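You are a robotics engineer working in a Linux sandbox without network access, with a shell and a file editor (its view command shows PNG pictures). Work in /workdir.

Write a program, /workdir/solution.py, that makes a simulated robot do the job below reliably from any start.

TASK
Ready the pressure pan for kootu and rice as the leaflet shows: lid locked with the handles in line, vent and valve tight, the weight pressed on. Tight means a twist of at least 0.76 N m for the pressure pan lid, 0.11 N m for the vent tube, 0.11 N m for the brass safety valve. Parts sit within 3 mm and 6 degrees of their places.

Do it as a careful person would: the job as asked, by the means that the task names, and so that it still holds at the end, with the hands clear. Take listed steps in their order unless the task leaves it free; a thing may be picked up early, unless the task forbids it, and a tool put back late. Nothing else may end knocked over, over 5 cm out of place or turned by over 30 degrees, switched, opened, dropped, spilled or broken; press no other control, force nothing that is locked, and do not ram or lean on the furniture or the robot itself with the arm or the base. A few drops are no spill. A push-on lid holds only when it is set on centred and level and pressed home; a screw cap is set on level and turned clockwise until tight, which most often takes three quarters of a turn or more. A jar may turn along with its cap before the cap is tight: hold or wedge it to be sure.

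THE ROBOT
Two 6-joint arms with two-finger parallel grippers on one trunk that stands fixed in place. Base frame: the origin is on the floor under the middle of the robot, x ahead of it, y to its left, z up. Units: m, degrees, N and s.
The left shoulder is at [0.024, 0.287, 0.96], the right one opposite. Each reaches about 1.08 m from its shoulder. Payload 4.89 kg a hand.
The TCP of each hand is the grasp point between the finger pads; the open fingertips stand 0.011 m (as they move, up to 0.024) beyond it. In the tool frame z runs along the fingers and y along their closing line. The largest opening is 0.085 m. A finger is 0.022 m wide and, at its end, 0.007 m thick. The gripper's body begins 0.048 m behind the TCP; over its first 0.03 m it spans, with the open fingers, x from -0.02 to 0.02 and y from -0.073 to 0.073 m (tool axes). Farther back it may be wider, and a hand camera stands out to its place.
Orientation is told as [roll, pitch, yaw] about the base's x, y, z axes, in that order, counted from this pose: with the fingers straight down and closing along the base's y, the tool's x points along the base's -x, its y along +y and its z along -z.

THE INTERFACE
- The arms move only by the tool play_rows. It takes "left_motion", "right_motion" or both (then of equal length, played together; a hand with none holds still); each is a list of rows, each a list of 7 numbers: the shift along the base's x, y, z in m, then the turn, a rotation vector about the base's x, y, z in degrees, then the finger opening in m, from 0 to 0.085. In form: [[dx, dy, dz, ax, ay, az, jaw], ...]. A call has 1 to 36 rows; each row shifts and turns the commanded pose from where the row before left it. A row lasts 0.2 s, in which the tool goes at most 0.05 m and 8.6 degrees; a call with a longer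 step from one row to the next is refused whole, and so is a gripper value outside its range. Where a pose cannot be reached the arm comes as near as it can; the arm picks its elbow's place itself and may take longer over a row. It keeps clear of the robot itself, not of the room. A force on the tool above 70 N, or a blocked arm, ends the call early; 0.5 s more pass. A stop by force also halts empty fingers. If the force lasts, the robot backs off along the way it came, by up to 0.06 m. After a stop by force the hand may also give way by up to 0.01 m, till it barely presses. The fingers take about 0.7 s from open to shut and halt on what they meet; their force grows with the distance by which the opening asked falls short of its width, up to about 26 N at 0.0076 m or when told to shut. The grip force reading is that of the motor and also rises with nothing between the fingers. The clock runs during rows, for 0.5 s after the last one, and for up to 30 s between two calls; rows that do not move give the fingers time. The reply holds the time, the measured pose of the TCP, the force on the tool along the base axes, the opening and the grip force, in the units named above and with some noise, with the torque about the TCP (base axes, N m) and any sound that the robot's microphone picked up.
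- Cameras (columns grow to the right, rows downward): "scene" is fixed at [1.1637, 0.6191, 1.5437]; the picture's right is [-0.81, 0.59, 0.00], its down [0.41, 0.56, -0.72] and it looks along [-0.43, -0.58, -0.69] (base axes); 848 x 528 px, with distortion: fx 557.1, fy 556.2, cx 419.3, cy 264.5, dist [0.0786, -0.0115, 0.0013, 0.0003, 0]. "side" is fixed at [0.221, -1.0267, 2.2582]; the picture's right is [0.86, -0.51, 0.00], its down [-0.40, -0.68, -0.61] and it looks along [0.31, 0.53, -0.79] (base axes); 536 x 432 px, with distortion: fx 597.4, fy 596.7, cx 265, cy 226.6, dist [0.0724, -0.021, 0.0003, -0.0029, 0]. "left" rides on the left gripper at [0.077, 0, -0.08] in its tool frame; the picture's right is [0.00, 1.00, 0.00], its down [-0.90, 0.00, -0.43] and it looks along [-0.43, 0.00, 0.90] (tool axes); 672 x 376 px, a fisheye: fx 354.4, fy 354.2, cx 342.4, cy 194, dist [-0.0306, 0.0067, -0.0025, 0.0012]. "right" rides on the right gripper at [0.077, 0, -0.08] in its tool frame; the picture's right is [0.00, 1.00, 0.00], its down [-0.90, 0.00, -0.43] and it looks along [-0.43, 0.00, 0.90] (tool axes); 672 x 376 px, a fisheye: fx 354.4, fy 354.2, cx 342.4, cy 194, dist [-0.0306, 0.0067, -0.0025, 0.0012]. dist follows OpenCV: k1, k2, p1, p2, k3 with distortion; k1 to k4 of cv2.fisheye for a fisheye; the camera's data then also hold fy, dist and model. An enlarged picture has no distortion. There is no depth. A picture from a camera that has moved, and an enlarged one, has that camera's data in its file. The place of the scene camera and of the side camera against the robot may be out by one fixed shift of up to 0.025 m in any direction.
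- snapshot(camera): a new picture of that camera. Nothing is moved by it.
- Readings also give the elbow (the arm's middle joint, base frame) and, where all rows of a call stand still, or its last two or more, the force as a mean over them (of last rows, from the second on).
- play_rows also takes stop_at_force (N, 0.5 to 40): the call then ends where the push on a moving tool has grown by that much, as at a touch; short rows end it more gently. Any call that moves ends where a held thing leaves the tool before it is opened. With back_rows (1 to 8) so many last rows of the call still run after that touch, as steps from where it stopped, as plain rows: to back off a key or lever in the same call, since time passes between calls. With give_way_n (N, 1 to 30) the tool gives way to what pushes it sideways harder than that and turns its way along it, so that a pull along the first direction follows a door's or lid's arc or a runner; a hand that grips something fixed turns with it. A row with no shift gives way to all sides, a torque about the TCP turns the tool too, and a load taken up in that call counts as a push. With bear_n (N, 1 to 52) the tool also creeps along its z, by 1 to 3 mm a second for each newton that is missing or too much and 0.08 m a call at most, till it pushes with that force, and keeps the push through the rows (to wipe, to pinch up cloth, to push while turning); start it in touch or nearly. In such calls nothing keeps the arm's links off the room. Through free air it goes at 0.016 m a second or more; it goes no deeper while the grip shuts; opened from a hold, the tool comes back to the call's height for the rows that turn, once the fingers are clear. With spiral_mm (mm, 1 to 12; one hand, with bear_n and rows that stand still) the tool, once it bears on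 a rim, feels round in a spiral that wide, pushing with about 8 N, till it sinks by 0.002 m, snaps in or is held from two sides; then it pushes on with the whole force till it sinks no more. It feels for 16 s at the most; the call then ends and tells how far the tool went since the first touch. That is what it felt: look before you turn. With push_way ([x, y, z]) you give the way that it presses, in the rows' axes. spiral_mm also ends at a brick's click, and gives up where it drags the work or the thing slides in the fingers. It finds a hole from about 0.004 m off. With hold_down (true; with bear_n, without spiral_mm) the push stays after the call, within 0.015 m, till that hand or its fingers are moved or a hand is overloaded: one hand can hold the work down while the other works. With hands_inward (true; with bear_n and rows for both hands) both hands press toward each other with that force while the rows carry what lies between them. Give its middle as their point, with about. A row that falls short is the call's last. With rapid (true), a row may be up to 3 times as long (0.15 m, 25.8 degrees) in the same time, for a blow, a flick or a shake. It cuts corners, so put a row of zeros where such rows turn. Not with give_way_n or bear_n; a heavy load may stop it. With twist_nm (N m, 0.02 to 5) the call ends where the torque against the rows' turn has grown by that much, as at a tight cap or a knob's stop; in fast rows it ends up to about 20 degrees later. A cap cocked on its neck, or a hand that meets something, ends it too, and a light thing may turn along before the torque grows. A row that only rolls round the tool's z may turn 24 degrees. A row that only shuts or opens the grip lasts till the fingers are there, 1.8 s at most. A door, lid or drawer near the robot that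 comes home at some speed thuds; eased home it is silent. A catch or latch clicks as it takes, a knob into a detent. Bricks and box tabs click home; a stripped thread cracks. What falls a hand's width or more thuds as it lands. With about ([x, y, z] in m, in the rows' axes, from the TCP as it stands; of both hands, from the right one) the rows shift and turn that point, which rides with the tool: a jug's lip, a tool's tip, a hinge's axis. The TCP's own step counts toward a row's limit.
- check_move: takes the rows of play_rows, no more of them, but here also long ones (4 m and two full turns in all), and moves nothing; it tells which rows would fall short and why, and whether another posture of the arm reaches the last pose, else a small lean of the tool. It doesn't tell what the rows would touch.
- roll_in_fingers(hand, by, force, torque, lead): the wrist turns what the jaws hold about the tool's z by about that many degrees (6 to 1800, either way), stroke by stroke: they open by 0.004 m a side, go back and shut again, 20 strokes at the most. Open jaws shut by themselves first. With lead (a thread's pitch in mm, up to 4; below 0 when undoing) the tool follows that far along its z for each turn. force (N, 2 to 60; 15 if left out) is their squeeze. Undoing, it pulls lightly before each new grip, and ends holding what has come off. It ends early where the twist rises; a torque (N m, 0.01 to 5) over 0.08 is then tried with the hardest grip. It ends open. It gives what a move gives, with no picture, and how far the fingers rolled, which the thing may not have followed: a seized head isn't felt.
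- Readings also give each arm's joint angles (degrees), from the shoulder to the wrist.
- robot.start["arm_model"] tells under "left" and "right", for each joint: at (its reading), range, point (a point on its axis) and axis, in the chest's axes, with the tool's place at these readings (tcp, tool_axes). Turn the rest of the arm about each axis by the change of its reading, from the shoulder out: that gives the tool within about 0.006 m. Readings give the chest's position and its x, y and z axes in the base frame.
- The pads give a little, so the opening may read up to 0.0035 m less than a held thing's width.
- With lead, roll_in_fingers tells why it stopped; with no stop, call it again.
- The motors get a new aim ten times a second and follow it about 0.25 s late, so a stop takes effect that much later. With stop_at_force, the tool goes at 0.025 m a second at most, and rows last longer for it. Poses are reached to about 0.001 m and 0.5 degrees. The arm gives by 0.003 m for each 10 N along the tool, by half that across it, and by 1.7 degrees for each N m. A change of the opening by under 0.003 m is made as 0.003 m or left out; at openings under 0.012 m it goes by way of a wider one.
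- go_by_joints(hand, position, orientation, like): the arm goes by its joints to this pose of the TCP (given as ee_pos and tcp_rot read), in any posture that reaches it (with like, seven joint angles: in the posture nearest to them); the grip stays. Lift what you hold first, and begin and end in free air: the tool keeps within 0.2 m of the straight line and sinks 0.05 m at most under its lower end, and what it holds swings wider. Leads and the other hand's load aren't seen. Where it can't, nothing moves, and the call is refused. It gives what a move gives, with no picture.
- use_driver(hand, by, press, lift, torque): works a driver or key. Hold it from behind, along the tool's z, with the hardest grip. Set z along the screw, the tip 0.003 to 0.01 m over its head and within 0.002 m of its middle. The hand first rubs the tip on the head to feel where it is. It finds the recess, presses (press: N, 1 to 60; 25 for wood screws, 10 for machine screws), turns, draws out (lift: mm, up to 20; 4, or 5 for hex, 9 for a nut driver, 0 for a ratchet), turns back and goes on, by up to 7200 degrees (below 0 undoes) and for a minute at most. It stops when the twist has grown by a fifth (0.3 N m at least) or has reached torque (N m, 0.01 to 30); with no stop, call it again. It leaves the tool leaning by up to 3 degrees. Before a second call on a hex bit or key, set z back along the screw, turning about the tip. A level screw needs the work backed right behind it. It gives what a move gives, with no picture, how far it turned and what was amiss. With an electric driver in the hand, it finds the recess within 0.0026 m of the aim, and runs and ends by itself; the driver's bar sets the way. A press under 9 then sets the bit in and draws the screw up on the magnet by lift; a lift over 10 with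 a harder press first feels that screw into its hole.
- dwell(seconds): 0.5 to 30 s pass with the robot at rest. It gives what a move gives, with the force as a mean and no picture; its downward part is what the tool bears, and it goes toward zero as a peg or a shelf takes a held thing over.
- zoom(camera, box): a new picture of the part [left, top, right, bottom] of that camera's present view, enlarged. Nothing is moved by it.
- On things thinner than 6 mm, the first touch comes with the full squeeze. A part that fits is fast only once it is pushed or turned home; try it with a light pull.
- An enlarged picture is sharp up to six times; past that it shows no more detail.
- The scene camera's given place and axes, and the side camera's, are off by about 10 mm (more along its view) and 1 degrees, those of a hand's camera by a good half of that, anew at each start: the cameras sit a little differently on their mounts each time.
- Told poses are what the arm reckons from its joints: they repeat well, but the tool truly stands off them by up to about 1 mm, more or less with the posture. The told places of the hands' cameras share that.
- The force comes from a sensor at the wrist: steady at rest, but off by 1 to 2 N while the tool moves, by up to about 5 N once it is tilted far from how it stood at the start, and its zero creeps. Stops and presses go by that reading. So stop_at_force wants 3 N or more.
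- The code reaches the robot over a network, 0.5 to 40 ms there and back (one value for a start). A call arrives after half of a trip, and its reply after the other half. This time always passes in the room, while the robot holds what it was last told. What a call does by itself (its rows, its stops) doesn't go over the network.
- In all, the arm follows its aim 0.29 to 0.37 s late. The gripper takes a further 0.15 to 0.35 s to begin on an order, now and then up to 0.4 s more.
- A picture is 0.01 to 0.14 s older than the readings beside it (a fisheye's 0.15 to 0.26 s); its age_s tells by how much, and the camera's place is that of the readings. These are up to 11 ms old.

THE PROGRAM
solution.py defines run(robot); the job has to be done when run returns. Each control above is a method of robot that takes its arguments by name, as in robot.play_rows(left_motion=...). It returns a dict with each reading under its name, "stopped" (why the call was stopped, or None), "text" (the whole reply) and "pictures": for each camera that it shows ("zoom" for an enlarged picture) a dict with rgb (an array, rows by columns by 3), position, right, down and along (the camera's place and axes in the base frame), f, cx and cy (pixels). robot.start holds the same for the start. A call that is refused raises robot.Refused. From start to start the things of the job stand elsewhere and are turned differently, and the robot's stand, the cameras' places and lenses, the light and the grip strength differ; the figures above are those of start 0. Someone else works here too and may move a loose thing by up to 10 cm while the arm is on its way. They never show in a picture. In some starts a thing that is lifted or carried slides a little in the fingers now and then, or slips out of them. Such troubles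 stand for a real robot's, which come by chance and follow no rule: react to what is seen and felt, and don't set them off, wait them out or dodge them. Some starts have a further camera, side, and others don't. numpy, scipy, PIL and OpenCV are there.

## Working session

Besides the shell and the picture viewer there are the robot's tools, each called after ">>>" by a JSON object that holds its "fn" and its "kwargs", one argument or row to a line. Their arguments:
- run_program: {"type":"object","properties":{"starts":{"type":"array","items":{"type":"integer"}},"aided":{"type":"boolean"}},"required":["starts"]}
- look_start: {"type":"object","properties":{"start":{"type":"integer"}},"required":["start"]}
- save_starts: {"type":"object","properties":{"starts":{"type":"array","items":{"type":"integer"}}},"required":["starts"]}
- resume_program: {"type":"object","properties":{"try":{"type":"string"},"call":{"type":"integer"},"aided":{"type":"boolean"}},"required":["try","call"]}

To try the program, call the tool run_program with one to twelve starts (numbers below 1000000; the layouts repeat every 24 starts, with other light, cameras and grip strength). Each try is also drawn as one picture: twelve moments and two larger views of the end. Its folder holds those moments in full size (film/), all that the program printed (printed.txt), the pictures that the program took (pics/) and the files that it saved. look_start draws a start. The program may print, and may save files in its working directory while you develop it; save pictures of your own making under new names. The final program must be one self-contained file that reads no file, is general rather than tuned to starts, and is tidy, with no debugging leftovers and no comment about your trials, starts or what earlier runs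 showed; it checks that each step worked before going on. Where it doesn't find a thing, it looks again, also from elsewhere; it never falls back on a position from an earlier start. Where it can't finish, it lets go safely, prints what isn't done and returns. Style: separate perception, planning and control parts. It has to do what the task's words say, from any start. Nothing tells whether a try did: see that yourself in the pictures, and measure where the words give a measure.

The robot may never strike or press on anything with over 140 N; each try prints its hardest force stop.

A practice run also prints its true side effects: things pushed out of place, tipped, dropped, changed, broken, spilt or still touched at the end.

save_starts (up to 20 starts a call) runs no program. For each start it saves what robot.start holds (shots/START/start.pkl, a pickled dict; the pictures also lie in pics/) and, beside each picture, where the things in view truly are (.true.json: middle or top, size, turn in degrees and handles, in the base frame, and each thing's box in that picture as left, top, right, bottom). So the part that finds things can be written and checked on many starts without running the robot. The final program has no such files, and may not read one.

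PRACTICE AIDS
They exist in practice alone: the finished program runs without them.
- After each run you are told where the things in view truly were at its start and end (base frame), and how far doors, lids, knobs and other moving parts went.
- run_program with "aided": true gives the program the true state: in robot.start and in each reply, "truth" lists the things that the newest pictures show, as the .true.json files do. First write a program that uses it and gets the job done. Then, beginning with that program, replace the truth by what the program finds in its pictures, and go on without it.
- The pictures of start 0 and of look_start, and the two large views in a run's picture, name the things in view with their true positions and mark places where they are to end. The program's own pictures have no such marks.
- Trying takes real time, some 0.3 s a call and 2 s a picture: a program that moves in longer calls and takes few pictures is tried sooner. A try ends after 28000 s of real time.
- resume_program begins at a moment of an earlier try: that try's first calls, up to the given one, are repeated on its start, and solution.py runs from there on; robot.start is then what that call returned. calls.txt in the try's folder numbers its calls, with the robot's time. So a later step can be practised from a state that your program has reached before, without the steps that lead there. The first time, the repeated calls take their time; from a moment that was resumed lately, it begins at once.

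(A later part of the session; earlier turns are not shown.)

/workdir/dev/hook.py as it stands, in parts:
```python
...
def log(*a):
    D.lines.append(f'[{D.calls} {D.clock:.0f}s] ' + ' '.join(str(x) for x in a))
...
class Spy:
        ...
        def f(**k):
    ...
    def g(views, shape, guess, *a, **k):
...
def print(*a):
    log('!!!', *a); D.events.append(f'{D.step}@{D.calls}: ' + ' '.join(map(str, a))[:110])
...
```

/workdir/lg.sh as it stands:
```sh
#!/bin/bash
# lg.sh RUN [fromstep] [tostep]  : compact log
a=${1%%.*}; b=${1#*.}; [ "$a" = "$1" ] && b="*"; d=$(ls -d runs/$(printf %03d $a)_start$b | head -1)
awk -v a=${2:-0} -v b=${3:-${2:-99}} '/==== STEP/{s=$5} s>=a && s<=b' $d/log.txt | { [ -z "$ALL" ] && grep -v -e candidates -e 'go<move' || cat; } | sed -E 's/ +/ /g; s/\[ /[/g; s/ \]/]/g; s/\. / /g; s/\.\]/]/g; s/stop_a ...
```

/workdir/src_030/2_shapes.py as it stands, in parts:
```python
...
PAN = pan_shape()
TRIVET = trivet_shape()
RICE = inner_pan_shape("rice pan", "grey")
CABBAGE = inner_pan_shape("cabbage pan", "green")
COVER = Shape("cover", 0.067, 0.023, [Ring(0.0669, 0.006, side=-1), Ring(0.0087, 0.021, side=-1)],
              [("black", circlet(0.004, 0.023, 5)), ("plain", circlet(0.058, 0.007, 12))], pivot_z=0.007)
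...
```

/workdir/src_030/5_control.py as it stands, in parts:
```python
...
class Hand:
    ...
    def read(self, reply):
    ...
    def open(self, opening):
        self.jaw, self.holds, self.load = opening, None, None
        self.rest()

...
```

```bash
cd /workdir && ./lg.sh 35.304 4 5 | cut -c1-200 | grep -v -e "resting_pose PAN" -e "refine PAN" -e "locate PAN" | head -90
```

```text
[84 197s] ==== STEP 4 the cabbage pan on the rice pan
[86 203s] #47 resting_pose CABBAGE 027_zoom [946.7 -234.4 745.5] y-0.0 t0.2 e0.78 c0.87 dg [-1.5 3.6 1.5] err [1.7 -0.4 1.5] 0.0 0.3s
[88 206s] #48 refine CABBAGE 028_right [946.4 -234.3 745.9] y-0.0 t0.4 e0.88 c0.86 dg [-0.2 0.1 0.5] err [1.4 -0.3 1.9] 0.0 0.2s
[88 206s] #49 locate CABBAGE 028_right [946.3 -234.5 746] y-0.0 t0.4 e0.84 c0.79 dg [-0.1 -0.2 0.1] err [1.3 -0.5 2] 0.0 0.2s
[89 208s] R lower_to<grasp {sf: 4.0} [946.2 -298.1 798.5] [-0.1 -0.3 0] w22.1 F [0.1 0 0.2] 
[90 210s] R shut<grasp [946.6 -298.6 798.6] [-0.1 -0.4 0] w4.0 F [0 -0.6 0.4] => CABBAGE[946 -235 744] y-89 t0
[91 212s] R go<rise [946.4 -298.8 823.3] [-0.4 -0.3 0] w4.0 F [-0.3 -0.3 -3.3] => CABBAGE[945 -235 767] y-89 t2
[93 217s] #50 held_pose CABBAGE 029_right [800.8 19.4 867.6] y-0.5 t1.1 e0.91 c0.83 dg [0.4 -1.1 -2.6] err [0.8 -0.6 1.6] 0.0 0.2s
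[94 219s] R go<set_down [800.3 -42.1 922.7] [-0.7 -0.3 -0.5] w4.0 F [-0.1 -0.4 -3] => CABBAGE[800 21 866] y-90 t2
[95 222s] R lower_to<set_down {sf: 6.5} [800 -42.2 858] [-0.7 -0.3 -0.5] w4.0 F [0.1 -0.2 -3.1] => CABBAGE[800 21 801] y-90 t2
[96 225s] R lower_to<set_down {sf: 5.5} [800.7 -41.8 845.7] [-0.4 -0.3 -0.5] w4.0 F [0.3 -0.2 -1.6] {stopped: touch} => RICE[800 20 752] y-90 t0 CABBAGE[800 22 791] y-90 t0
[97 226s] R open<leave [800.7 -41.7 845.9] [-0.8 -0.6 -0.5] w12.8 F [0.1 -0.2 -0.4] => TRIVET[799 21 745] y0 t0
[98 228s] R go<back_out_of_pan [800.6 -41.8 889.3] [-0.8 -0.6 -0.5] w12.8 F [-0.3 -0.1 -0.3] 
[99 230s] R go<back_out_of_pan [800.6 -42.1 899.9] [-0.2 0.4 -0.5] w12.8 F [-0.2 -0.1 -0.1] 
[103 238s] #54 locate CABBAGE 031_zoom [801.5 21.9 792.5] y-0.5 t0.0 e1.00 c0.81 dg [0.8 1.5 1.5] err [1.5 -0.1 1.5] -0.0 0.6s
[103 238s] LEAN CABBAGE [801.6 21.9 792.7] [-0 -0.3 0]
[105 248s] R lower_to<grasp {sf: 4.0} [802 -41.8 845.2] [-2.6 -0.3 -0.5] w12.0 F [0.4 -0.1 0.9] {stopped: touch} 
[106 249s] R go<rise [801.9 -41.7 847.4] [-2.6 -0.4 -0.5] w12.0 F [0.1 -0.3 -0.1] 
[107 251s] R shut<grasp [801.9 -41.6 847.4] [-2.2 -0.3 -0.4] w4.4 F [-0.3 -0.2 -0] => CABBAGE[802 22 791] y-91 t0
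[108 252s] R go<lift_in_pan [800.2 -43.9 851.3] [-2.5 -0.4 -0.5] w4.0 F [0.3 0.4 -1.2] => TRIVET[799 20 745] y0 t0 CABBAGE[800 19 793] y-91 t2
[109 254s] R lower_to<shift_in_pan {sf: 3} [800 -43.5 850.7] [-2.5 -0.4 -0.6] w4.0 F [0.1 -0.3 0.3] {stopped: touch} => TRIVET[799 21 745] y0 t0 RICE[800 21 752] y-90 t0
[110 255s] R open<leave [800 -42.6 850.9] [-2.4 -0.2 -0.5] w12.4 F [0.4 1.4 -0.1] => TRIVET[799 20 745] y-1 t0 RICE[800 20 752] y-90 t0
[111 258s] R go<back_out_of_pan [800.6 -43.1 890] [-2.5 -0.2 -0.6] w12.8 F [-0.1 -0.2 -0.4] 
[112 259s] R go<back_out_of_pan [799.9 -42.2 900.2] [-0.2 0.1 -0.6] w12.8 F [0 -0.2 -0.3] 
[116 267s] #59 locate CABBAGE 033_zoom [801.3 19.4 794.3] y-0.6 t0.0 e0.99 c0.81 dg [0.9 -0.6 3.3] err [1.3 0.4 1.3] 0.0 0.3s
[116 267s] LEAN CABBAGE [801.4 19.3 794.3] [-0.1 -0.1 0]
[118 276s] R lower_to<grasp {sf: 4.0} [801.5 -42.2 848.2] [-2.2 0.2 -0.7] w12.4 F [0.5 -0.4 0.7] {stopped: touch} 
[119 278s] R go<rise [801.4 -42.1 850.2] [-2.2 0.2 -0.7] w12.4 F [0 -0.4 0.1] 
[120 280s] R shut<grasp [801.3 -42.2 850.2] [-2.1 0.2 -0.5] w4.0 F [-0.4 -0.7 0.1] => RICE[801 22 752] y-91 t0 CABBAGE[801 21 793] y-91 t2
[121 281s] R go<lift_in_pan [799.9 -44.3 853.7] [-2.6 0.1 -0.7] w4.0 F [-0 0.1 -3] => RICE[800 20 752] y-91 t0 CABBAGE[800 18 794] y-92 t4
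[122 283s] R lower_to<shift_in_pan {sf: 3} [800 -44.4 851.2] [-2.4 0.1 -0.7] w4.0 F [-0.1 -0.9 -0.4] {stopped: touch} => CABBAGE[800 18 793] y-92 t2
[123 284s] R open<leave [799.9 -43.3 851.4] [-2.3 0.1 -0.7] w12.4 F [0.1 1.8 -0.1] => PAN[798.6 20 740] y180 t0
[124 286s] R go<back_out_of_pan [800 -43.8 889.7] [-2.4 0.1 -0.7] w12.8 F [0 -0.4 -0.4] => PAN[798.6 19 740] y180 t0
[125 288s] R go<back_out_of_pan [799.7 -44 900.3] [-0.2 0.3 -0.7] w12.8 F [-0 0.2 -0.6] 
[129 296s] #64 locate CABBAGE 035_zoom [800.9 18.1 794.6] y-0.7 t0.0 e1.00 c0.83 dg [-0.1 -1.6 3.6] err [0.9 0.1 1.6] -0.0 0.4s
[129 296s] LEAN CABBAGE [801.3 16.9 794.8] [-2.6 -0.6 0]
[129 296s] ==== STEP 5 the cover on the cabbage pan
[131 302s] #67 resting_pose COVER 036_zoom [941 -414.4 745.7] y-0.0 t0.2 e0.99 c0.92 dg [2.6 1.7 1.7] err [2 -0.4 1.7] 0.0 0.3s
[133 304s] #68 refine COVER 037_right [940.5 -414.4 746.4] y0.0 t0.3 e0.92 c0.92 dg [-0.5 -0 0.7] err [1.5 -0.4 2.4] -0.0 0.1s
[133 304s] #69 locate COVER 037_right [940.2 -414.5 746.5] y0.0 t0.3 e0.97 c0.92 dg [-0.3 -0.1 0.2] err [1.2 -0.5 2.5] 0.0 0.1s
[134 306s] R lower_to<grasp {sf: 4.0} [940.9 -414.9 782.8] [0.1 -0.3 0] w36.3 F [0 -0.1 0] 
[135 308s] R shut<grasp [941.5 -414.7 782.2] [0.1 -0.3 0] w18.1 F [0.1 -0.3 0.1] => COVER[939 -415 744] y-89 t0
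[136 310s] R go<rise [941.3 -414.7 806.9] [0.1 -0.3 0] w18.1 F [-0.2 -0.1 -1.4] => COVER[939 -415 769] y-89 t0
[138 315s] #70 held_pose COVER 038_right [800.5 20.9 870.9] y-0.5 t0.4 e0.91 c0.72 dg [-0.1 0.1 0.5] err [0.5 -0.1 2.9] 0.0 0.1s
[139 317s] R go<set_down [802.2 19.6 906] [-0.1 -0.4 -0.5] w18.1 F [0.1 -0.2 -1] => COVER[800 20 868] y-89 t0
[140 319s] R lower_to<set_down {sf: 5.0} [802.4 19.9 874.5] [-0.1 -0.4 -0.5] w18.1 F [-0.3 -0.3 -0.4] => COVER[800 20 836] y-89 t0
[141 321s] R lower_to<set_down {sf: 4.0} [802.9 19.2 869.5] [-0.3 -0.5 -0.5] w18.1 F [0.3 0.2 0.2] {stopped: touch} => COVER[801 19 831.5] y-89 t2
[142 323s] R open<leave [802.9 19.2 869.6] [-0.3 -0.5 -1] w30.0 F [0.3 -0.3 -0.1] 
[143 324s] R go<back_out_of_pan [802.8 19.4 890.2] [-0.3 -0.5 -1] w30.0 F [0.4 -0.1 -0.4] 
[144 326s] R go<back_out_of_pan [802.8 19.3 899.8] [-0.1 0.2 -1] w30.0 F [0.1 -0.2 -0.4] 
[148 333s] #74 locate COVER 040_zoom [801.9 18.5 833] y-0.7 t0.1 e0.91 c0.92 dg [0.9 -1 3] err [0.9 -0.5 1.5] 0.0 0.6s
[148 333s] LEAN COVER [802.1 18.6 833.8] [-0.5 -0.3 0]
[150 342s] R lower_to<grasp {sf: 4.0} [803 18.4 867.3] [-0.1 -0.1 -0.8] w30.4 F [0.1 -0.3 0.3] 
[151 343s] R shut<grasp [803 18.5 867.4] [-0.1 -0.1 -0.8] w18.1 F [0.1 -0.1 0.4] => RICE[800 19 752] y-91 t0 COVER[801 18 831.5] y-89 t2
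[152 345s] R go<lift_in_pan [801 19.7 871.4] [-0.1 -0.1 -0.8] w18.1 F [-0.1 -0.3 -1] => COVER[799 20 835.5] y-89 t2
[153 347s] R lower_to<shift_in_pan {sf: 3} [801 19.9 867.1] [-0.2 -0.1 -0.8] w18.1 F [0.2 -0.2 0.7] {stopped: touch} => COVER[799 20 831.5] y-89 t2
[154 348s] R open<leave [800.9 19.9 867.1] [-0.2 -0.1 -0.8] w30.0 F [-0 -0.4 0.1] 
[155 350s] R go<back_out_of_pan [801.2 19.9 890] [-0.2 -0.1 -0.8] w30.0 F [-0.1 -0.1 -0.4] 
[156 351s] R go<back_out_of_pan [800.9 19.9 900.4] [0.2 0.2 -0.8] w30.0 F [-0.1 -0.1 -0.2] 
[160 359s] #79 locate COVER 042_zoom [800.2 19.3 832.8] y-0.6 t0.1 e0.88 c0.92 dg [-0.9 0 2.8] err [1.2 -0.7 1.3] -0.0 0.4s
[160 359s] LEAN COVER [800.3 19.4 833.8] [-1.8 -0.7 0]
[162 367s] R lower_to<grasp {sf: 4.0} [801.1 19.7 867.2] [-0.1 -0.6 -0.9] w30.0 F [0.2 -0.4 0.1] 
[163 369s] R shut<grasp [801.2 19.8 867.3] [-0.1 -0.6 -0.9] w18.1 F [0.1 -0.3 0.5] => COVER[799 19 831.5] y-89 t2
[164 370s] R go<lift_in_pan [801.2 19.5 872.6] [0.1 0.1 -0.9] w18.1 F [-0 -0.1 -1] => COVER[799 19 837.5] y-89 t2
[165 372s] R lower_to<shift_in_pan {sf: 3} [801.5 19.5 867.8] [-0.1 0 -0.9] w18.1 F [-0.5 -0.7 0.6] {stopped: touch} => COVER[799 19 832.5] y-89 t2
[166 374s] R open<leave [801.5 19.5 867.8] [-0.1 0 -0.9] w30.0 F [-0.4 -0.5 0.2] 
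[167 376s] R go<back_out_of_pan [801.2 19.8 889.8] [-0.1 0 -0.9] w30.0 F [-0 -0.2 -0.5] 
[168 377s] R go<back_out_of_pan [801.9 18.7 899.7] [-0.1 0 -0.9] w30.0 F [0.2 -0.1 -0.3] 
[172 385s] #84 locate COVER 044_zoom [800 19.3 833.5] y-0.6 t0.2 e0.88 c0.92 dg [-1.2 -0.4 3.5] err [1 0.3 1] 0.0 0.3s
[172 385s] LEAN COVER [800.3 19.3 834.5] [-0.6 -0.2 0]
[174 393s] R lower_to<grasp {sf: 4.0} [800.9 18.9 867.9] [-0.2 -0.2 -0.9] w29.6 F [0.1 0.1 0] 
[175 395s] R shut<grasp [800.9 18.9 868.1] [-0.2 -0.2 -0.9] w18.1 F [-0.1 0 0.2] 
[176 396s] R go<lift_in_pan [801.1 20.3 872.2] [-0.2 -0.2 -0.9] w18.1 F [-0 -0.6 -0.9] => COVER[799 20 836.5] y-89 t2
[177 398s] R lower_to<shift_in_pan {sf: 3} [801.3 20.3 868.1] [-0.5 -0.3 -0.9] w18.1 F [0.5 0 0.7] {stopped: touch} => COVER[800 20 832.5] y-89 t2
[178 400s] R open<leave [801.3 20.2 868.1] [-0.1 0 -0.9] w30.0 F [0.3 -0.1 0.1] 
[179 402s] R go<back_out_of_pan [801.2 20.2 889.6] [-0.1 0 -0.9] w30.0 F [0.1 -0.3 -0.6] 
[180 403s] R go<back_out_of_pan [801.1 20.1 900.5] [-0.1 0 -0.9] w30.0 F [0.1 -0.2 -0.4] 
[184 410s] #89 locate COVER 046_zoom [800.7 19.8 833.3] y-0.6 t0.2 e0.89 c0.92 dg [-0.6 0.3 3.3] err [0.7 -0.2 0.8] -0.0 0.3s
[184 410s] LEAN COVER [800.9 19.7 834.4] [-0.6 -0.4 0]
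```

```bash
cd /workdir && cat dev/hook.py | head -120; ls tmp/*.py dev; ls shots | head -40; grep -n "def table_map" -A22 src/3_perception.py
```

```text
# ---------------------------------------------------------------- DEV HOOK
import pickle, time, sys, base64, traceback
np.set_printoptions(precision=1, suppress=True, linewidth=220)
NAMES = {'pressure pan': PAN, 'lifting trivet': TRIVET, 'rice pan': RICE, 'cabbage pan': CABBAGE, 'flat pan cover': COVER,
         'pressure pan lid': LID, 'red washer': RED_WASHER, 'black washer': BLACK_WASHER, 'vent tube': VENT,
         'brass safety valve': VALVE, 'small whistle weight': WEIGHT}
SHAPES = {k: v for k, v in list(globals().items()) if isinstance(v, Shape)}
KEY = {v: k for k, v in SHAPES.items()}
class D:
    calls = 0; pics = 0; truth = {}; fits = []; depth = 0; states = {}; lines = []; clock = 0; events = []
def log(*a):
    D.lines.append(f'[{D.calls} {D.clock:.0f}s] ' + ' '.join(str(x) for x in a))
def true_pose(shape):
    t = D.truth.get(shape)
    if not t: return None
    z = t['foot_top_z'][0] if t.get('tilt', 0) < 1 else t['centre'][2] - shape.height / 2
    return level_pose(vec(*t['centre'][:2], z) - turn_z(t['yaw']) @ vec({PAN: .0666, LID: .0645}.get(shape, 0), 0, 0), t['yaw'])
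class Spy:
    def __init__(s, robot):
        s.robot = robot; s.start = robot.start; s.Refused = robot.Refused; s.note(robot.start)
    def note(s, r):
        D.clock = r.get('clock', D.clock); out = []
        for t in r.get('truth') or []:
            sh = NAMES.get(t['name'])
            if sh:
                o = D.truth.get(sh); D.truth[sh] = t
                if o and (o['centre'] != t['centre'] or o['yaw'] != t['yaw'] or o.get('tilt') != t.get('tilt')):
                    out.append(f"{KEY[sh]}{true_pose(sh).p * 1000} y{t['yaw']:.0f} t{t.get('tilt')}")
        return ' '.join(out)
    def __getattr__(s, name):
        def f(**k):
            r = getattr(s.robot, name)(**k); D.calls += 1; moved = s.note(r)
            if name in ('zoom', 'snapshot'):
                D.pics += 1
                for key, p in r['pictures'].items(): p['file'] = '%03d_%s' % (D.pics, key)
                if moved: log('   ', moved)
                return r
            h = k.get('hand') or ('left' if 'left_motion' in k else 'right')
            if h + '_ee_pos' not in r: return r
            ex = {a[:40]: str(v)[:150] for a, v in r.items() if not a.startswith(('stopped in', 'left_', 'right_', 'chest', 'text', 'clock', 'truth', 'pictures', 'arm_model', 'left joints', 'right joints')) and v is not None}
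            if 'as was asked' in ex.get('stopped', ''): ex['stopped'] = 'touch'
            fr = sys._getframe(); st = []
            while fr:
                st.append(fr.f_code.co_name); fr = fr.f_back
            st = [x for x in st if x not in ('f', 'call', 'play', 'rest', 'feel')][:2]
            opts = {a: v for a, v in k.items() if 'motion' not in a and a not in ('about', 'hand')}
            log(h[0].upper(), '<'.join(st), opts or '', np.array(r[h + '_ee_pos']) * 1000, np.array(r[h + '_tcp_rot']), 'w%.1f' % (r[h + '_grip_width'] * 1000),
                'F', np.array(r.get(h + '_mean force', r[h + '_force'])), 'T', r[h + '_wrist_torque'], ex or '', '=>' if moved else '', moved)
            return r
        return f
def spy_fit(fn, kind):
    def g(views, shape, guess, *a, **k):
        D.depth += 1; t0 = time.time()
        try: fit = fn(views, shape, guess, *a, **k)
        finally: D.depth -= 1
        if D.depth == 0:
            vs = views if isinstance(views, list) else [views]
            for f in (fit[:2] if isinstance(fit, list) else [fit]):
                t = true_pose(shape)
                g0 = guess if isinstance(guess, Pose) else f.pose
                D.fits.append(dict(kind=kind, shape=KEY[shape], guess=(g0.p, g0.R), args=[x for x in a if not isinstance(x, Pose)], pose=(f.pose.p, f.pose.R), truth=t and (t.p, t.R), e=f.edges, c=f.colours,
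                                   who=sys._getframe(1).f_code.co_name,
                                   views=[dict(pic={q: w for q, w in v.picture.items() if q != 'rgb'}, camera=(v.camera.p, v.camera.R), tool=(v.tool.p, v.tool.R), opening=v.opening,
                                               blocked=np.packbits(v.blocked)) for v in vs]))
                log(f'   #{len(D.fits) - 1} {kind} {KEY[shape]}', vs[-1].picture.get('file'), f.pose.p * 1000, 'y%.1f t%.1f e%.2f c%.2f' % (f.pose.yaw, f.pose.tilt, f.edges, f.colours),
                    'dg', (f.pose.p - g0.p) * 1000, ('err %s %.1f' % ((f.pose.p - t.p) * 1000, wrap(f.pose.yaw - t.yaw, shape.period or 1e-9))) if t else '', '%.1fs' % (time.time() - t0))
        return fit
    return g
for _n in SPIED:
    globals()[_n] = spy_fit(globals()[_n], _n)
_lp = leaning_pose
def leaning_pose(v, s, p):
    D.depth += 1; r = _lp(v, s, p); D.depth -= 1; log('   LEAN', KEY[s], r.p * 1000, swing(r.R[:, 2])); return r
_cal = calibrate
def calibrate(*a):
    r = _cal(*a); log('   CAL', r[0].p * 1000, np.round(turn_vector(r[0].R), 2).tolist(), r[1].p * 1000, 'misfit %.2f' % (r[2] * 1000)); return r
def freeze(x):
    if isinstance(x, Shape): return ('S', KEY[x])
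    if isinstance(x, Pose): return ('P', x.p, x.R)
    if isinstance(x, Counter): return ('C', [(freeze(k), v) for k, v in x.items()])
    if isinstance(x, dict): return ('D', [(freeze(k), freeze(v)) for k, v in x.items()])
    if isinstance(x, set): return ('T', [freeze(v) for v in x])
    return ('V', x)
def thaw(x):
    return {'S': lambda: SHAPES[x[1]], 'P': lambda: Pose(x[1], x[2]), 'D': lambda: {thaw(k): thaw(v) for k, v in x[1]},
            'C': lambda: Counter({thaw(k): v for k, v in x[1]}), 'T': lambda: {thaw(v) for v in x[1]}, 'V': lambda: x[1]}[x[0]]()
_attempt, _steps, _run, _print = Job.attempt, Job.steps, run, print
def print(*a):
    log('!!!', *a); D.events.append(f'{D.step}@{D.calls}: ' + ' '.join(map(str, a))[:110])
class Enough(Exception): pass
def attempt(self, *a, **k):
    D.step += 1
    D.states[D.step] = (D.calls, [{k: freeze(v) for k, v in vars(o).items() if k not in ('robot', 'left', 'right', 'lens', 'mount')} for o in (self, self.left, self.right)])
    if D.step >= STOP: raise Enough()
    log('==== STEP', D.step, _steps(self)[D.step][0]); return _attempt(self, *a, **({'tries': TRIES} if TRIES else {}))
def steps(self):
    D.step = -1
    if RESUME:
        for o, st in zip((self, self.left, self.right), pickle.loads(base64.b64decode(RESUME[1]))):
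            vars(o).update({k: thaw(v) for k, v in st.items()})
        D.step = RESUME[0] - 1
        return _steps(self)[RESUME[0]:]
    return _steps(self)
Job.attempt, Job.steps = attempt, steps
def run(robot):
    t0 = time.time()
    if RESUME: D.calls = RESUME[2]
    try: _run(Spy(robot))
    except Enough: pass
    except Exception: log(traceback.format_exc()); D.events.append(traceback.format_exc()[-700:])
    open('log.txt', 'w').write('\n'.join(D.lines) + '\n'); pickle.dump(dict(fits=D.fits, states=D.states), open('dev.pkl', 'wb'))
    _print('\n'.join(D.events[-8:]), f'| calls {D.calls} pics {D.pics} {time.time() - t0:.0f}s')
tmp/dr2.py
tmp/dr3.py
tmp/drift.py
tmp/e.py
tmp/e1.py
tmp/e2.py
tmp/e3.py
tmp/e4.py
tmp/final_030.py
tmp/fp.py
tmp/lidchk.py
tmp/sag.py
tmp/t.py
tmp/v.py
tmp/x.py

dev:
base.py
cal1.py
cal2.py
calL.npy
calR.npy
ed.py
exp.py
held.py
hook.py
inject.py
margins.py
moved.py
off.py
refit.py
rz.py
st.py
st2.py
st3.py
st4.py
st5.py
st6.py
t1.py
tab.py
vw.py
x1.py
x2.py
x3.py
x4.py
x5.py
x6.py
x7.py
x_depth.py
0
1
10
11
12
13
14
15
16
17
18
19
2
20
21
22
23
24
25
26
27
28
29
3
30
31
32
33
34
35
36
37
38
39
4
5
6
7
8
9
381:def table_map(view, places):
382-    """For places at the table's height: whether the view shows them, shows wood, shows a tray."""
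383-    pixels, seen = view.project(places), view.shows(places)
384-    return (seen, seen & (view.nearest(view.colours["wood"], pixels) > 0.5),
385-            seen & (view.nearest(view.colours["teal"], pixels) > 0.5))
386-
387-
```

```bash
cd /workdir && cat tmp/dr3.py | head -50; ls runs | sed 's/_start.*//' | uniq -c | tail -18; ./lg.sh 35.304 3 4 | cut -c1-200 | grep -e PAN -e RICE | sed -n 1,60p
```

```text
import glob,re,sys,numpy as np
K=('TRIVET','RICE','CABBAGE','COVER')
for d in sorted(sum((glob.glob(f'runs/{a}*/log.txt') for a in sys.argv[1:]),[])):
    P={}; step=0; last=None; out=[]
    for l in open(d):
        m=re.search(r'STEP (\d+)',l); step=int(m[1]) if m else step
        for m in re.finditer(r'(PAN|TRIVET|RICE|CABBAGE|COVER|LID)\[([^]]*)\] y(\S+)',l): P[m[1]]=np.array(m[2].split(),float)[:2]
        if step<6: continue
        c=np.mean([P[k] for k in K],0); st=c-P['PAN']
        if last is not None and np.hypot(*(st-last))>1.2 and np.hypot(*(c-lc))>1.0:
            out.append(' '.join(l.split()[0:4:3])+' d%s lid%s'%(np.round(st-last,1).tolist(),np.round(P.get('LID',0)-P['PAN'],1).tolist()))
        last=st; lc=c
    if out: print(d.split('start')[1][:-8],*out[:4],sep=' | ')
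      4 018
      1 019
      6 020
      4 021
      1 022
      1 023
     12 024
     12 025
     12 026
      1 027
      1 028
      1 029
     12 030
      1 031
     12 032
      1 033
      1 034
     12 035
[67 160s] #38 resting_pose RICE 022_zoom [767.5 -418.3 745.3] y-0.0 t0.1 e0.86 c0.93 dg [-0.3 -1.3 1.3] err [1.5 -0.3 1.3] 0.0 0.9s
[69 162s] #39 refine RICE 023_right [767.5 -418.3 745.4] y0.0 t0.2 e0.75 c0.93 dg [-0.1 -0 0.1] err [1.5 -0.3 1.4] 0.0 0.1s
[69 162s] #40 locate RICE 023_right [766.8 -418.7 745.1] y-0.0 t0.1 e0.81 c0.93 dg [-0.6 -0.4 -0.3] err [0.8 -0.7 1.1] -0.0 0.1s
[71 167s] R shut<grasp [768.1 -482.8 795.7] [0.1 -0.2 0.3] w4.0 F [-0.5 0.1 0.3] => RICE[767 -419 744] y-89 t0
[72 168s] R go<rise [767.5 -482.9 820.5] [-0.1 -0.4 0.2] w4.0 F [-0.1 -0.2 -3.9] => RICE[767 -419 768] y-89 t1
[74 175s] #41 held_pose RICE 024_right [802 20.2 868.5] y-0.6 t1.8 e0.74 c0.92 dg [1.7 -0.9 -1.1] err [2 0.2 1.5] -0.0 0.2s
[74 175s] #42 locate PAN 024_right [799.6 20.3 741.7] y179.6 t0.1 e0.94 c0.47 dg [-1 -0.2 1.7] err [1 0.3 1.7] -0.4 0.1s
[75 177s] R go<lower_into_pan [800.2 -36.6 941] [-11.4 1 -0.4] w4.0 F [-0.2 -0.2 -3.5] => RICE[799 20 876] y-90 t13
[76 182s] R lower_to<lower_into_pan {sf: 5} [800.2 -36.3 838.3] [-11.4 1 -0.4] w4.0 F [-0.1 0 -3.4] => RICE[799 20 773] y-90 t13
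[77 184s] R lower_to<lower_into_pan {sf: 3} [800.6 -36.1 829.5] [-11.3 1 -0.4] w4.0 F [0 0.3 -2.4] => RICE[799 21 765] y-90 t13
[78 186s] R open<leave [800.8 -36.1 829.5] [-11.6 1.4 -0.4] w12.8 F [0 -0 -0.2] => RICE[799 19 752] y-90 t0
[82 192s] #43 resting_pose PAN 025_zoom [800.1 20.9 741.9] y179.5 t0.2 e0.81 c0.86 dg [-0.5 0.3 1.9] err [1.5 0.9 1.9] -0.5 0.5s
[82 192s] #44 refine PAN 025_zoom [799.9 20.9 742.5] y179.5 t0.1 e0.84 c0.86 dg [-0.2 0.1 0.6] err [1.3 0.9 2.5] -0.5 0.0s
[84 197s] #45 locate RICE 026_zoom [800.2 19.9 754.1] y-0.5 t0.0 e0.93 c0.93 dg [-0.5 -1.2 2.1] err [1.2 0.9 2.1] -0.0 0.4s
[84 197s] #46 locate PAN 026_zoom [799.9 20.9 742] y179.6 t0.0 e0.73 c0.86 dg [-0.8 0.1 2] err [1.3 0.9 2] -0.4 0.2s
[93 217s] #51 locate PAN 029_right [799.4 20.6 741.6] y179.6 t0.1 e0.88 c0.47 dg [-1.3 -0.3 1.6] err [0.8 0.6 1.6] -0.4 0.1s
[96 225s] R lower_to<set_down {sf: 5.5} [800.7 -41.8 845.7] [-0.4 -0.3 -0.5] w4.0 F [0.3 -0.2 -1.6] {stopped: touch} => RICE[800 20 752] y-90 t0 CABBAGE[800 22 791] y-90 t0
[101 232s] #52 resting_pose PAN 030_zoom [799.9 20.5 741.3] y179.5 t0.1 e0.62 c0.86 dg [-0.8 -0.3 1.3] err [1.3 0.5 1.3] -0.5 0.5s
[101 232s] #53 refine PAN 030_zoom [799.9 20.6 742.5] y179.5 t0.1 e0.81 c0.86 dg [0 0.1 1.2] err [1.3 0.6 2.5] -0.5 0.0s
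[103 238s] #55 locate PAN 031_zoom [800 20.5 741.4] y179.3 t0.0 e0.87 c0.86 dg [-0.7 -0.1 1.4] err [1.4 0.5 1.4] -0.7 0.3s
[103 238s] #56 refine PAN 031_zoom [800.2 20.5 742.2] y179.5 t0.3 e0.72 c0.86 dg [0.3 0 0.9] err [1.6 0.5 2.2] -0.5 0.1s
[109 254s] R lower_to<shift_in_pan {sf: 3} [800 -43.5 850.7] [-2.5 -0.4 -0.6] w4.0 F [0.1 -0.3 0.3] {stopped: touch} => TRIVET[799 21 745] y0 t0 RICE[800 21 752] y-90 t0
[110 255s] R open<leave [800 -42.6 850.9] [-2.4 -0.2 -0.5] w12.4 F [0.4 1.4 -0.1] => TRIVET[799 20 745] y-1 t0 RICE[800 20 752] y-90 t0
[114 261s] #57 resting_pose PAN 032_zoom [800 20.2 741.1] y179.4 t0.1 e0.81 c0.86 dg [-0.7 -0.3 1.1] err [1.4 0.2 1.1] -0.6 0.6s
[114 261s] #58 refine PAN 032_zoom [800 20.2 741.6] y179.4 t0.1 e0.80 c0.86 dg [-0 0 0.4] err [1.4 0.2 1.6] -0.6 0.0s
[116 267s] #60 locate PAN 033_zoom [799.9 20.4 741.7] y179.5 t0.1 e0.76 c0.86 dg [-0.5 0.2 1.7] err [1.3 0.4 1.7] -0.5 0.2s
[116 267s] #61 refine PAN 033_zoom [799.9 20.3 741.6] y179.4 t0.1 e0.72 c0.86 dg [-0.1 -0.1 -0.1] err [1.3 0.3 1.6] -0.6 0.0s
[120 280s] R shut<grasp [801.3 -42.2 850.2] [-2.1 0.2 -0.5] w4.0 F [-0.4 -0.7 0.1] => RICE[801 22 752] y-91 t0 CABBAGE[801 21 793] y-91 t2
[121 281s] R go<lift_in_pan [799.9 -44.3 853.7] [-2.6 0.1 -0.7] w4.0 F [-0 0.1 -3] => RICE[800 20 752] y-91 t0 CABBAGE[800 18 794] y-92 t4
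[123 284s] R open<leave [799.9 -43.3 851.4] [-2.3 0.1 -0.7] w12.4 F [0.1 1.8 -0.1] => PAN[798.6 20 740] y180 t0
[124 286s] R go<back_out_of_pan [800 -43.8 889.7] [-2.4 0.1 -0.7] w12.8 F [0 -0.4 -0.4] => PAN[798.6 19 740] y180 t0
[127 290s] #62 resting_pose PAN 034_zoom [800.1 19.9 741.1] y179.4 t0.1 e0.61 c0.80 dg [-0.3 -0.3 1.1] err [1.5 0.9 1.1] -0.6 0.5s
[127 290s] #63 refine PAN 034_zoom [800.2 20 742.4] y179.3 t0.1 e0.79 c0.80 dg [0.1 0 1.3] err [1.6 1 2.4] -0.7 0.0s
[129 296s] #65 locate PAN 035_zoom [799.8 19.4 742.3] y179.4 t0.0 e0.76 c0.86 dg [-1.1 -0.5 2.3] err [1.2 0.4 2.3] -0.6 0.8s
[129 296s] #66 refine PAN 035_zoom [799.9 19.7 742.5] y179.3 t0.1 e0.70 c0.86 dg [0.2 0.3 0.2] err [1.3 0.7 2.5] -0.7 0.1s
```

```bash
cd /workdir && grep -n "def leaning_pose" -A22 src/3_perception.py; grep -n -e "^RICE" -e "^CABBAGE" -e "^COVER" -e "def inner_pan" -e "^TRIVET" -e "^PAN " -A12 src/2_shapes.py | head -110
```

```text
273:def leaning_pose(views, shape, pose):
274-    """Fit a thing seen from two sides; it is taken to lean only where that fits clearly better."""
275-    pivot = pose @ shape.pivot
276-    reach = 0.003 / views[0].pixel_size(pivot)
277-    level = refine(views, shape, pose, UPRIGHT, reach / 2)
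278-    leaning = max((refine(views, shape, pose.turned(turn(lean), pivot), LOOSE, reach)
279-                   for lean in circlet(6, 0)), key=lambda fit: fit.edges)
280-    return (leaning if leaning.edges > level.edges + 0.08 else level).pose
281-
282-
283-def held_pose(view, shape, guess, pinch, sag):
284-    """Find a held thing. It may sag by some degrees, and may have slid or swung between the pads."""
285-    pixel = view.pixel_size(pinch.p)
286-    maps, reach = view.soft_edge_maps(0.0004 / pixel), max(2.5, 0.0006 / pixel)
287-
288-    def best_fit(swings, slides, freedom, count):
289-        tried, scores, shifts = [guess], [np.full(1, 1e-6)], slides @ pinch.R.T
290-        for angles in grid(span(sag, 1.5), swings, [0]):
291-            pose = guess.turned(turn(pinch.R @ angles), pinch.p)
292-            points, tangents, _ = view.outline(shape, pose)
293-            if len(points) >= 8:
294-                every = len(points) // 110 + 1
295-                scores.append(view.edge_match(maps, points[::every] + shifts[:, None], tangents[::every]))
118:def inner_pan_shape(name, colour):
119-    food = np.vstack([circlet(0.028, 0.031, 5), circlet(0.046, 0.031, 11)])
120-    return Shape(name, 0.066, 0.044, [Ring(0.0662, 0.0436), Ring(0.0643, 0.0442)],
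121-                 [(colour, food), ("not spot", circlet(0.004, 0.025, 5))], pivot_z=0.044)
122-
123-
124-def stud_edges(boss, stud, top, x=0.0, z=0.0):
125-    return [Ring(boss, z, x), Flanks(stud, z + 0.003, z + top - 0.002, x),
126-            Ring(stud - 0.0009, z + top, x)]
127-
128-
129-VENT_SEAT = vec(0, 0, 0.0378)
130-VALVE_SEAT = vec(-0.050, 0, 0.036)
--
166:PAN = pan_shape()
167:TRIVET = trivet_shape()
168:RICE = inner_pan_shape("rice pan", "grey")
169:CABBAGE = inner_pan_shape("cabbage pan", "green")
170:COVER = Shape("cover", 0.067, 0.023, [Ring(0.0669, 0.006, side=-1), Ring(0.0087, 0.021, side=-1)],
171-              [("black", circlet(0.004, 0.023, 5)), ("plain", circlet(0.058, 0.007, 12))], pivot_z=0.007)
172-LID = lid_shape()
173-RED_WASHER = washer_shape("red washer", "red", 0.01096, 0.0043)
174-BLACK_WASHER = washer_shape("black washer", "black", 0.01296, 0.0053)
175-VENT = vent_shape()
176-VALVE = Shape("safety valve", 0.0125, 0.016,
177-              [Ring(0.00292, 0.0158, count=40), Ring(0.0123, 0.0132), Ring(0.0122, 0.004, side=1)],
178-              [("brass", circlet(0.0075, 0.015)), ("not brass", circlet(0.019, 0.012))])
179-WEIGHT = Shape("weight", 0.0115, 0.046,
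180-               [Ring(0.0108, 0.0444), Ring(0.0109, 0.0271, side=1), Ring(0.0109, 0.025, side=1),
181-                Flanks(0.011, 0.032, 0.044), Flanks(0.0113, 0.002, 0.024)],
182-               [("black", np.vstack([circlet(0.007, 0.046), circlet(0, 0.046)])),
```

```bash
cd /workdir && cat > tmp/stk.py <<'E'
import glob,re,sys,numpy as np
K=('TRIVET','RICE','CABBAGE','COVER'); Z=dict(TRIVET=745,RICE=752,CABBAGE=791,COVER=829.5); S=dict(TRIVET=5,RICE=12,CABBAGE=51,COVER=90)
B=dict(zip(K[1:],K)); f=lambda v:'%+.1f%+.1f'%tuple(v[:2]); g=lambda v:'%+.0f%+.0f'%tuple(v[:2])
who=sys.argv[1]; n=0;m1=0
for d in sorted(sum((glob.glob(f'runs/{a}*/log.txt') for a in sys.argv[2:]),[])):
    P={};T={};E={};out=[];cur=None
    L=open(d).read().split('\n')
    for i,l in enumerate(L):
        for m in re.finditer(r'(PAN|TRIVET|RICE|CABBAGE|COVER)\[([^]]*)\] y(\S+) t(\S+)',l): P[m[1]]=np.array(m[2].split(),float);T[m[1]]=m[4]
        m=re.search(r'(locate|LEAN) (TRIVET|RICE|CABBAGE|COVER) (\d+_zoom )?\[([^]]*)\]( \[([^]]*)\])?',l)
        if m: cur=(m[2],np.array(m[4].split(),float),np.hypot(*np.array(m[6].split(),float)[:2]) if m[6] else 0)
        m=re.search(r'(locate|refine) PAN \S+ \[([^]]*)\].*err \[([^]]*)\]',l)
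        if m and cur and (m[1]=='refine')==(cur[0] in K[2:]):
            pan=np.array(m[2].split(),float); P['PAN']=pan-np.array(m[3].split(),float)
            k=cur[0];E[k]=cur[1]-pan
            if k==who and k in P and B.get(k,'PAN') in P:
                b=B.get(k)
                out.append('e%s r%.1f z%+.1f t%.0f/T%s r%s z%+.0f t%s'%(f(E[k]),np.hypot(*(E[k]-E.get(b,0))[:2]),E[k][2]-S[k],cur[2],g(P[k]-P['PAN']),g(P[k]-P[b or 'PAN']),P[k][2]-Z[k],T[k]))
            cur=None
    if out: print(d[6:8]+'.'+d.split('start')[1][:-8],*out,sep=' | ')
E
python3 tmp/stk.py CABBAGE 026 032 035
```

```text
26.102 | e+0.4+0.7 r0.8 z+0.0 t0/T-0+0 r-1+1 z+0 t0
26.120 | e+0.4+1.6 r1.5 z-1.3 t0/T+0+2 r+1+2 z+0 t0
26.121 | e+1.1+1.8 r1.6 z-0.6 t0/T+0+2 r+1+2 z+0 t0
26.122 | e+1.9+2.3 r2.5 z-0.8 t0/T+1-1 r+0-1 z+0 t0 | e+1.7-1.1 r1.0 z-0.8 t0/T+2-1 r+0-1 z+0 t0
26.123 | e+0.4+1.2 r2.0 z-0.6 t0/T+0+1 r+0+2 z+0 t0
26.124 | e+1.4+0.4 r1.3 z-0.1 t0/T+2+0 r+0+0 z+0 t0
26.125 | e+0.3+2.3 r1.1 z-0.9 t0/T+0+2 r+0+2 z+0 t0
26.132 | e+0.8+0.0 r1.4 z-0.7 t0/T+0-1 r+1+1 z+0 t0
26.137 | e+0.5-2.3 r2.0 z+0.9 t0/T-0-3 r-3-3 z+2 t6
26.138 | e+1.7+0.2 r0.9 z-0.5 t0/T+1-1 r+1+0 z+0 t0
26.139 | e+0.7+1.6 r1.0 z-0.5 t0/T+1+2 r-1+1 z+0 t0
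26.143 | e+1.9+1.0 r1.8 z-0.8 t0/T+1+1 r+1+1 z+0 t0
32.276 | e+0.7+1.4 r2.2 z-0.6 t0/T+0+1 r+0+1 z+0 t0 | e+0.6-0.2 r0.7 z-0.8 t0/T+0-1 r+0+0 z+0 t0
32.277 | e+1.4+2.7 r1.3 z-0.4 t0/T+1+3 r+1+1 z+0 t0 | e+0.8+0.9 r0.9 z-0.6 t0/T+0+1 r+0-1 z+0 t0
32.278 | e+1.0+0.6 r1.1 z-0.5 t0/T+2+0 r+1+0 z+0 t0
32.279 | e+0.5+0.9 r1.0 z-0.4 t0/T+0+1 r+0+1 z+0 t0
32.280 | e+1.1+1.3 r1.5 z-0.4 t0/T+1+1 r+0+1 z+0 t0
32.281 | e+0.7+0.3 r1.3 z-0.5 t0/T+0+1 r+1+1 z+0 t0
32.282 | e+1.8+1.0 r1.0 z-0.4 t0/T+2+2 r+0+2 z+0 t0
32.283 | e+1.5+2.2 r1.6 z-0.5 t0/T+2+2 r+1+1 z+0 t0 | e+1.1-0.1 r1.1 z-0.5 t0/T+1-0 r+0-1 z+0 t0
32.284 | e+1.4+0.7 r2.4 z-0.5 t0/T+1+0 r+1+1 z+0 t0 | e+2.0-1.5 r2.9 z-0.7 t0/T+2-1 r+1+0 z+0 t0 | e+1.6-1.4 r2.5 z-0.6 t0/T+2-1 r+0-1 z+0 t0
32.286 | e+1.2+0.7 r0.8 z-0.6 t0/T+0+1 r+0+1 z+0 t0
32.287 | e+1.6+2.0 r0.8 z-0.4 t0/T+1+2 r+0+1 z+0 t0 | e+0.3-0.4 r1.9 z-0.5 t0/T+0-1 r+0-1 z+0 t0
35.112 | e+0.5-0.6 r0.4 z-0.6 t0/T+0+0 r+0+0 z+0 t0
35.284 | e+1.6+1.4 r1.6 z-0.4 t0/T+2+1 r+1+1 z+0 t0
35.285 | e+0.8+3.5 r1.7 z-0.4 t0/T+0+3 r+0+1 z+0 t0 | e+0.0+0.6 r1.3 z-0.3 t0/T-0+0 r+0-1 z+0 t0
35.300 | e+0.1-0.3 r1.4 z-0.4 t0/T+0-1 r+1+1 z+0 t0
35.301 | e+1.1+2.1 r1.0 z-0.2 t0/T+0+2 r+1+1 z+0 t0
35.302 | e+1.4+0.5 r1.8 z-0.6 t0/T+2-1 r+1+1 z+0 t0
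35.303 | e+1.9+0.3 r2.0 z-0.6 t0/T+2+0 r+1+2 z+0 t0
35.304 | e+1.4+1.4 r2.6 z-0.5 t0/T+1+2 r+0+2 z+0 t0 | e+1.5-1.0 r1.2 z+1.7 t0/T+1-1 r+0-1 z+2 t2 | e+1.4-2.8 r2.1 z+1.3 t3/T+1-1 r+0-2 z+2 t2
35.305 | e+0.7+3.4 r2.9 z-0.5 t0/T+0+4 r+0+1 z+0 t0 | e-1.0-1.3 r2.2 z-0.5 t0/T-1-2 r+0-1 z+0 t0
35.306 | e+1.8+0.5 r1.1 z-0.6 t0/T+2+0 r+1+1 z+0 t0
35.307 | e+0.9+1.9 r2.7 z-0.4 t0/T+2+2 r+0+2 z+0 t0 | e-0.2-1.3 r0.8 z-0.6 t0/T+1-1 r+0-1 z+0 t0
```

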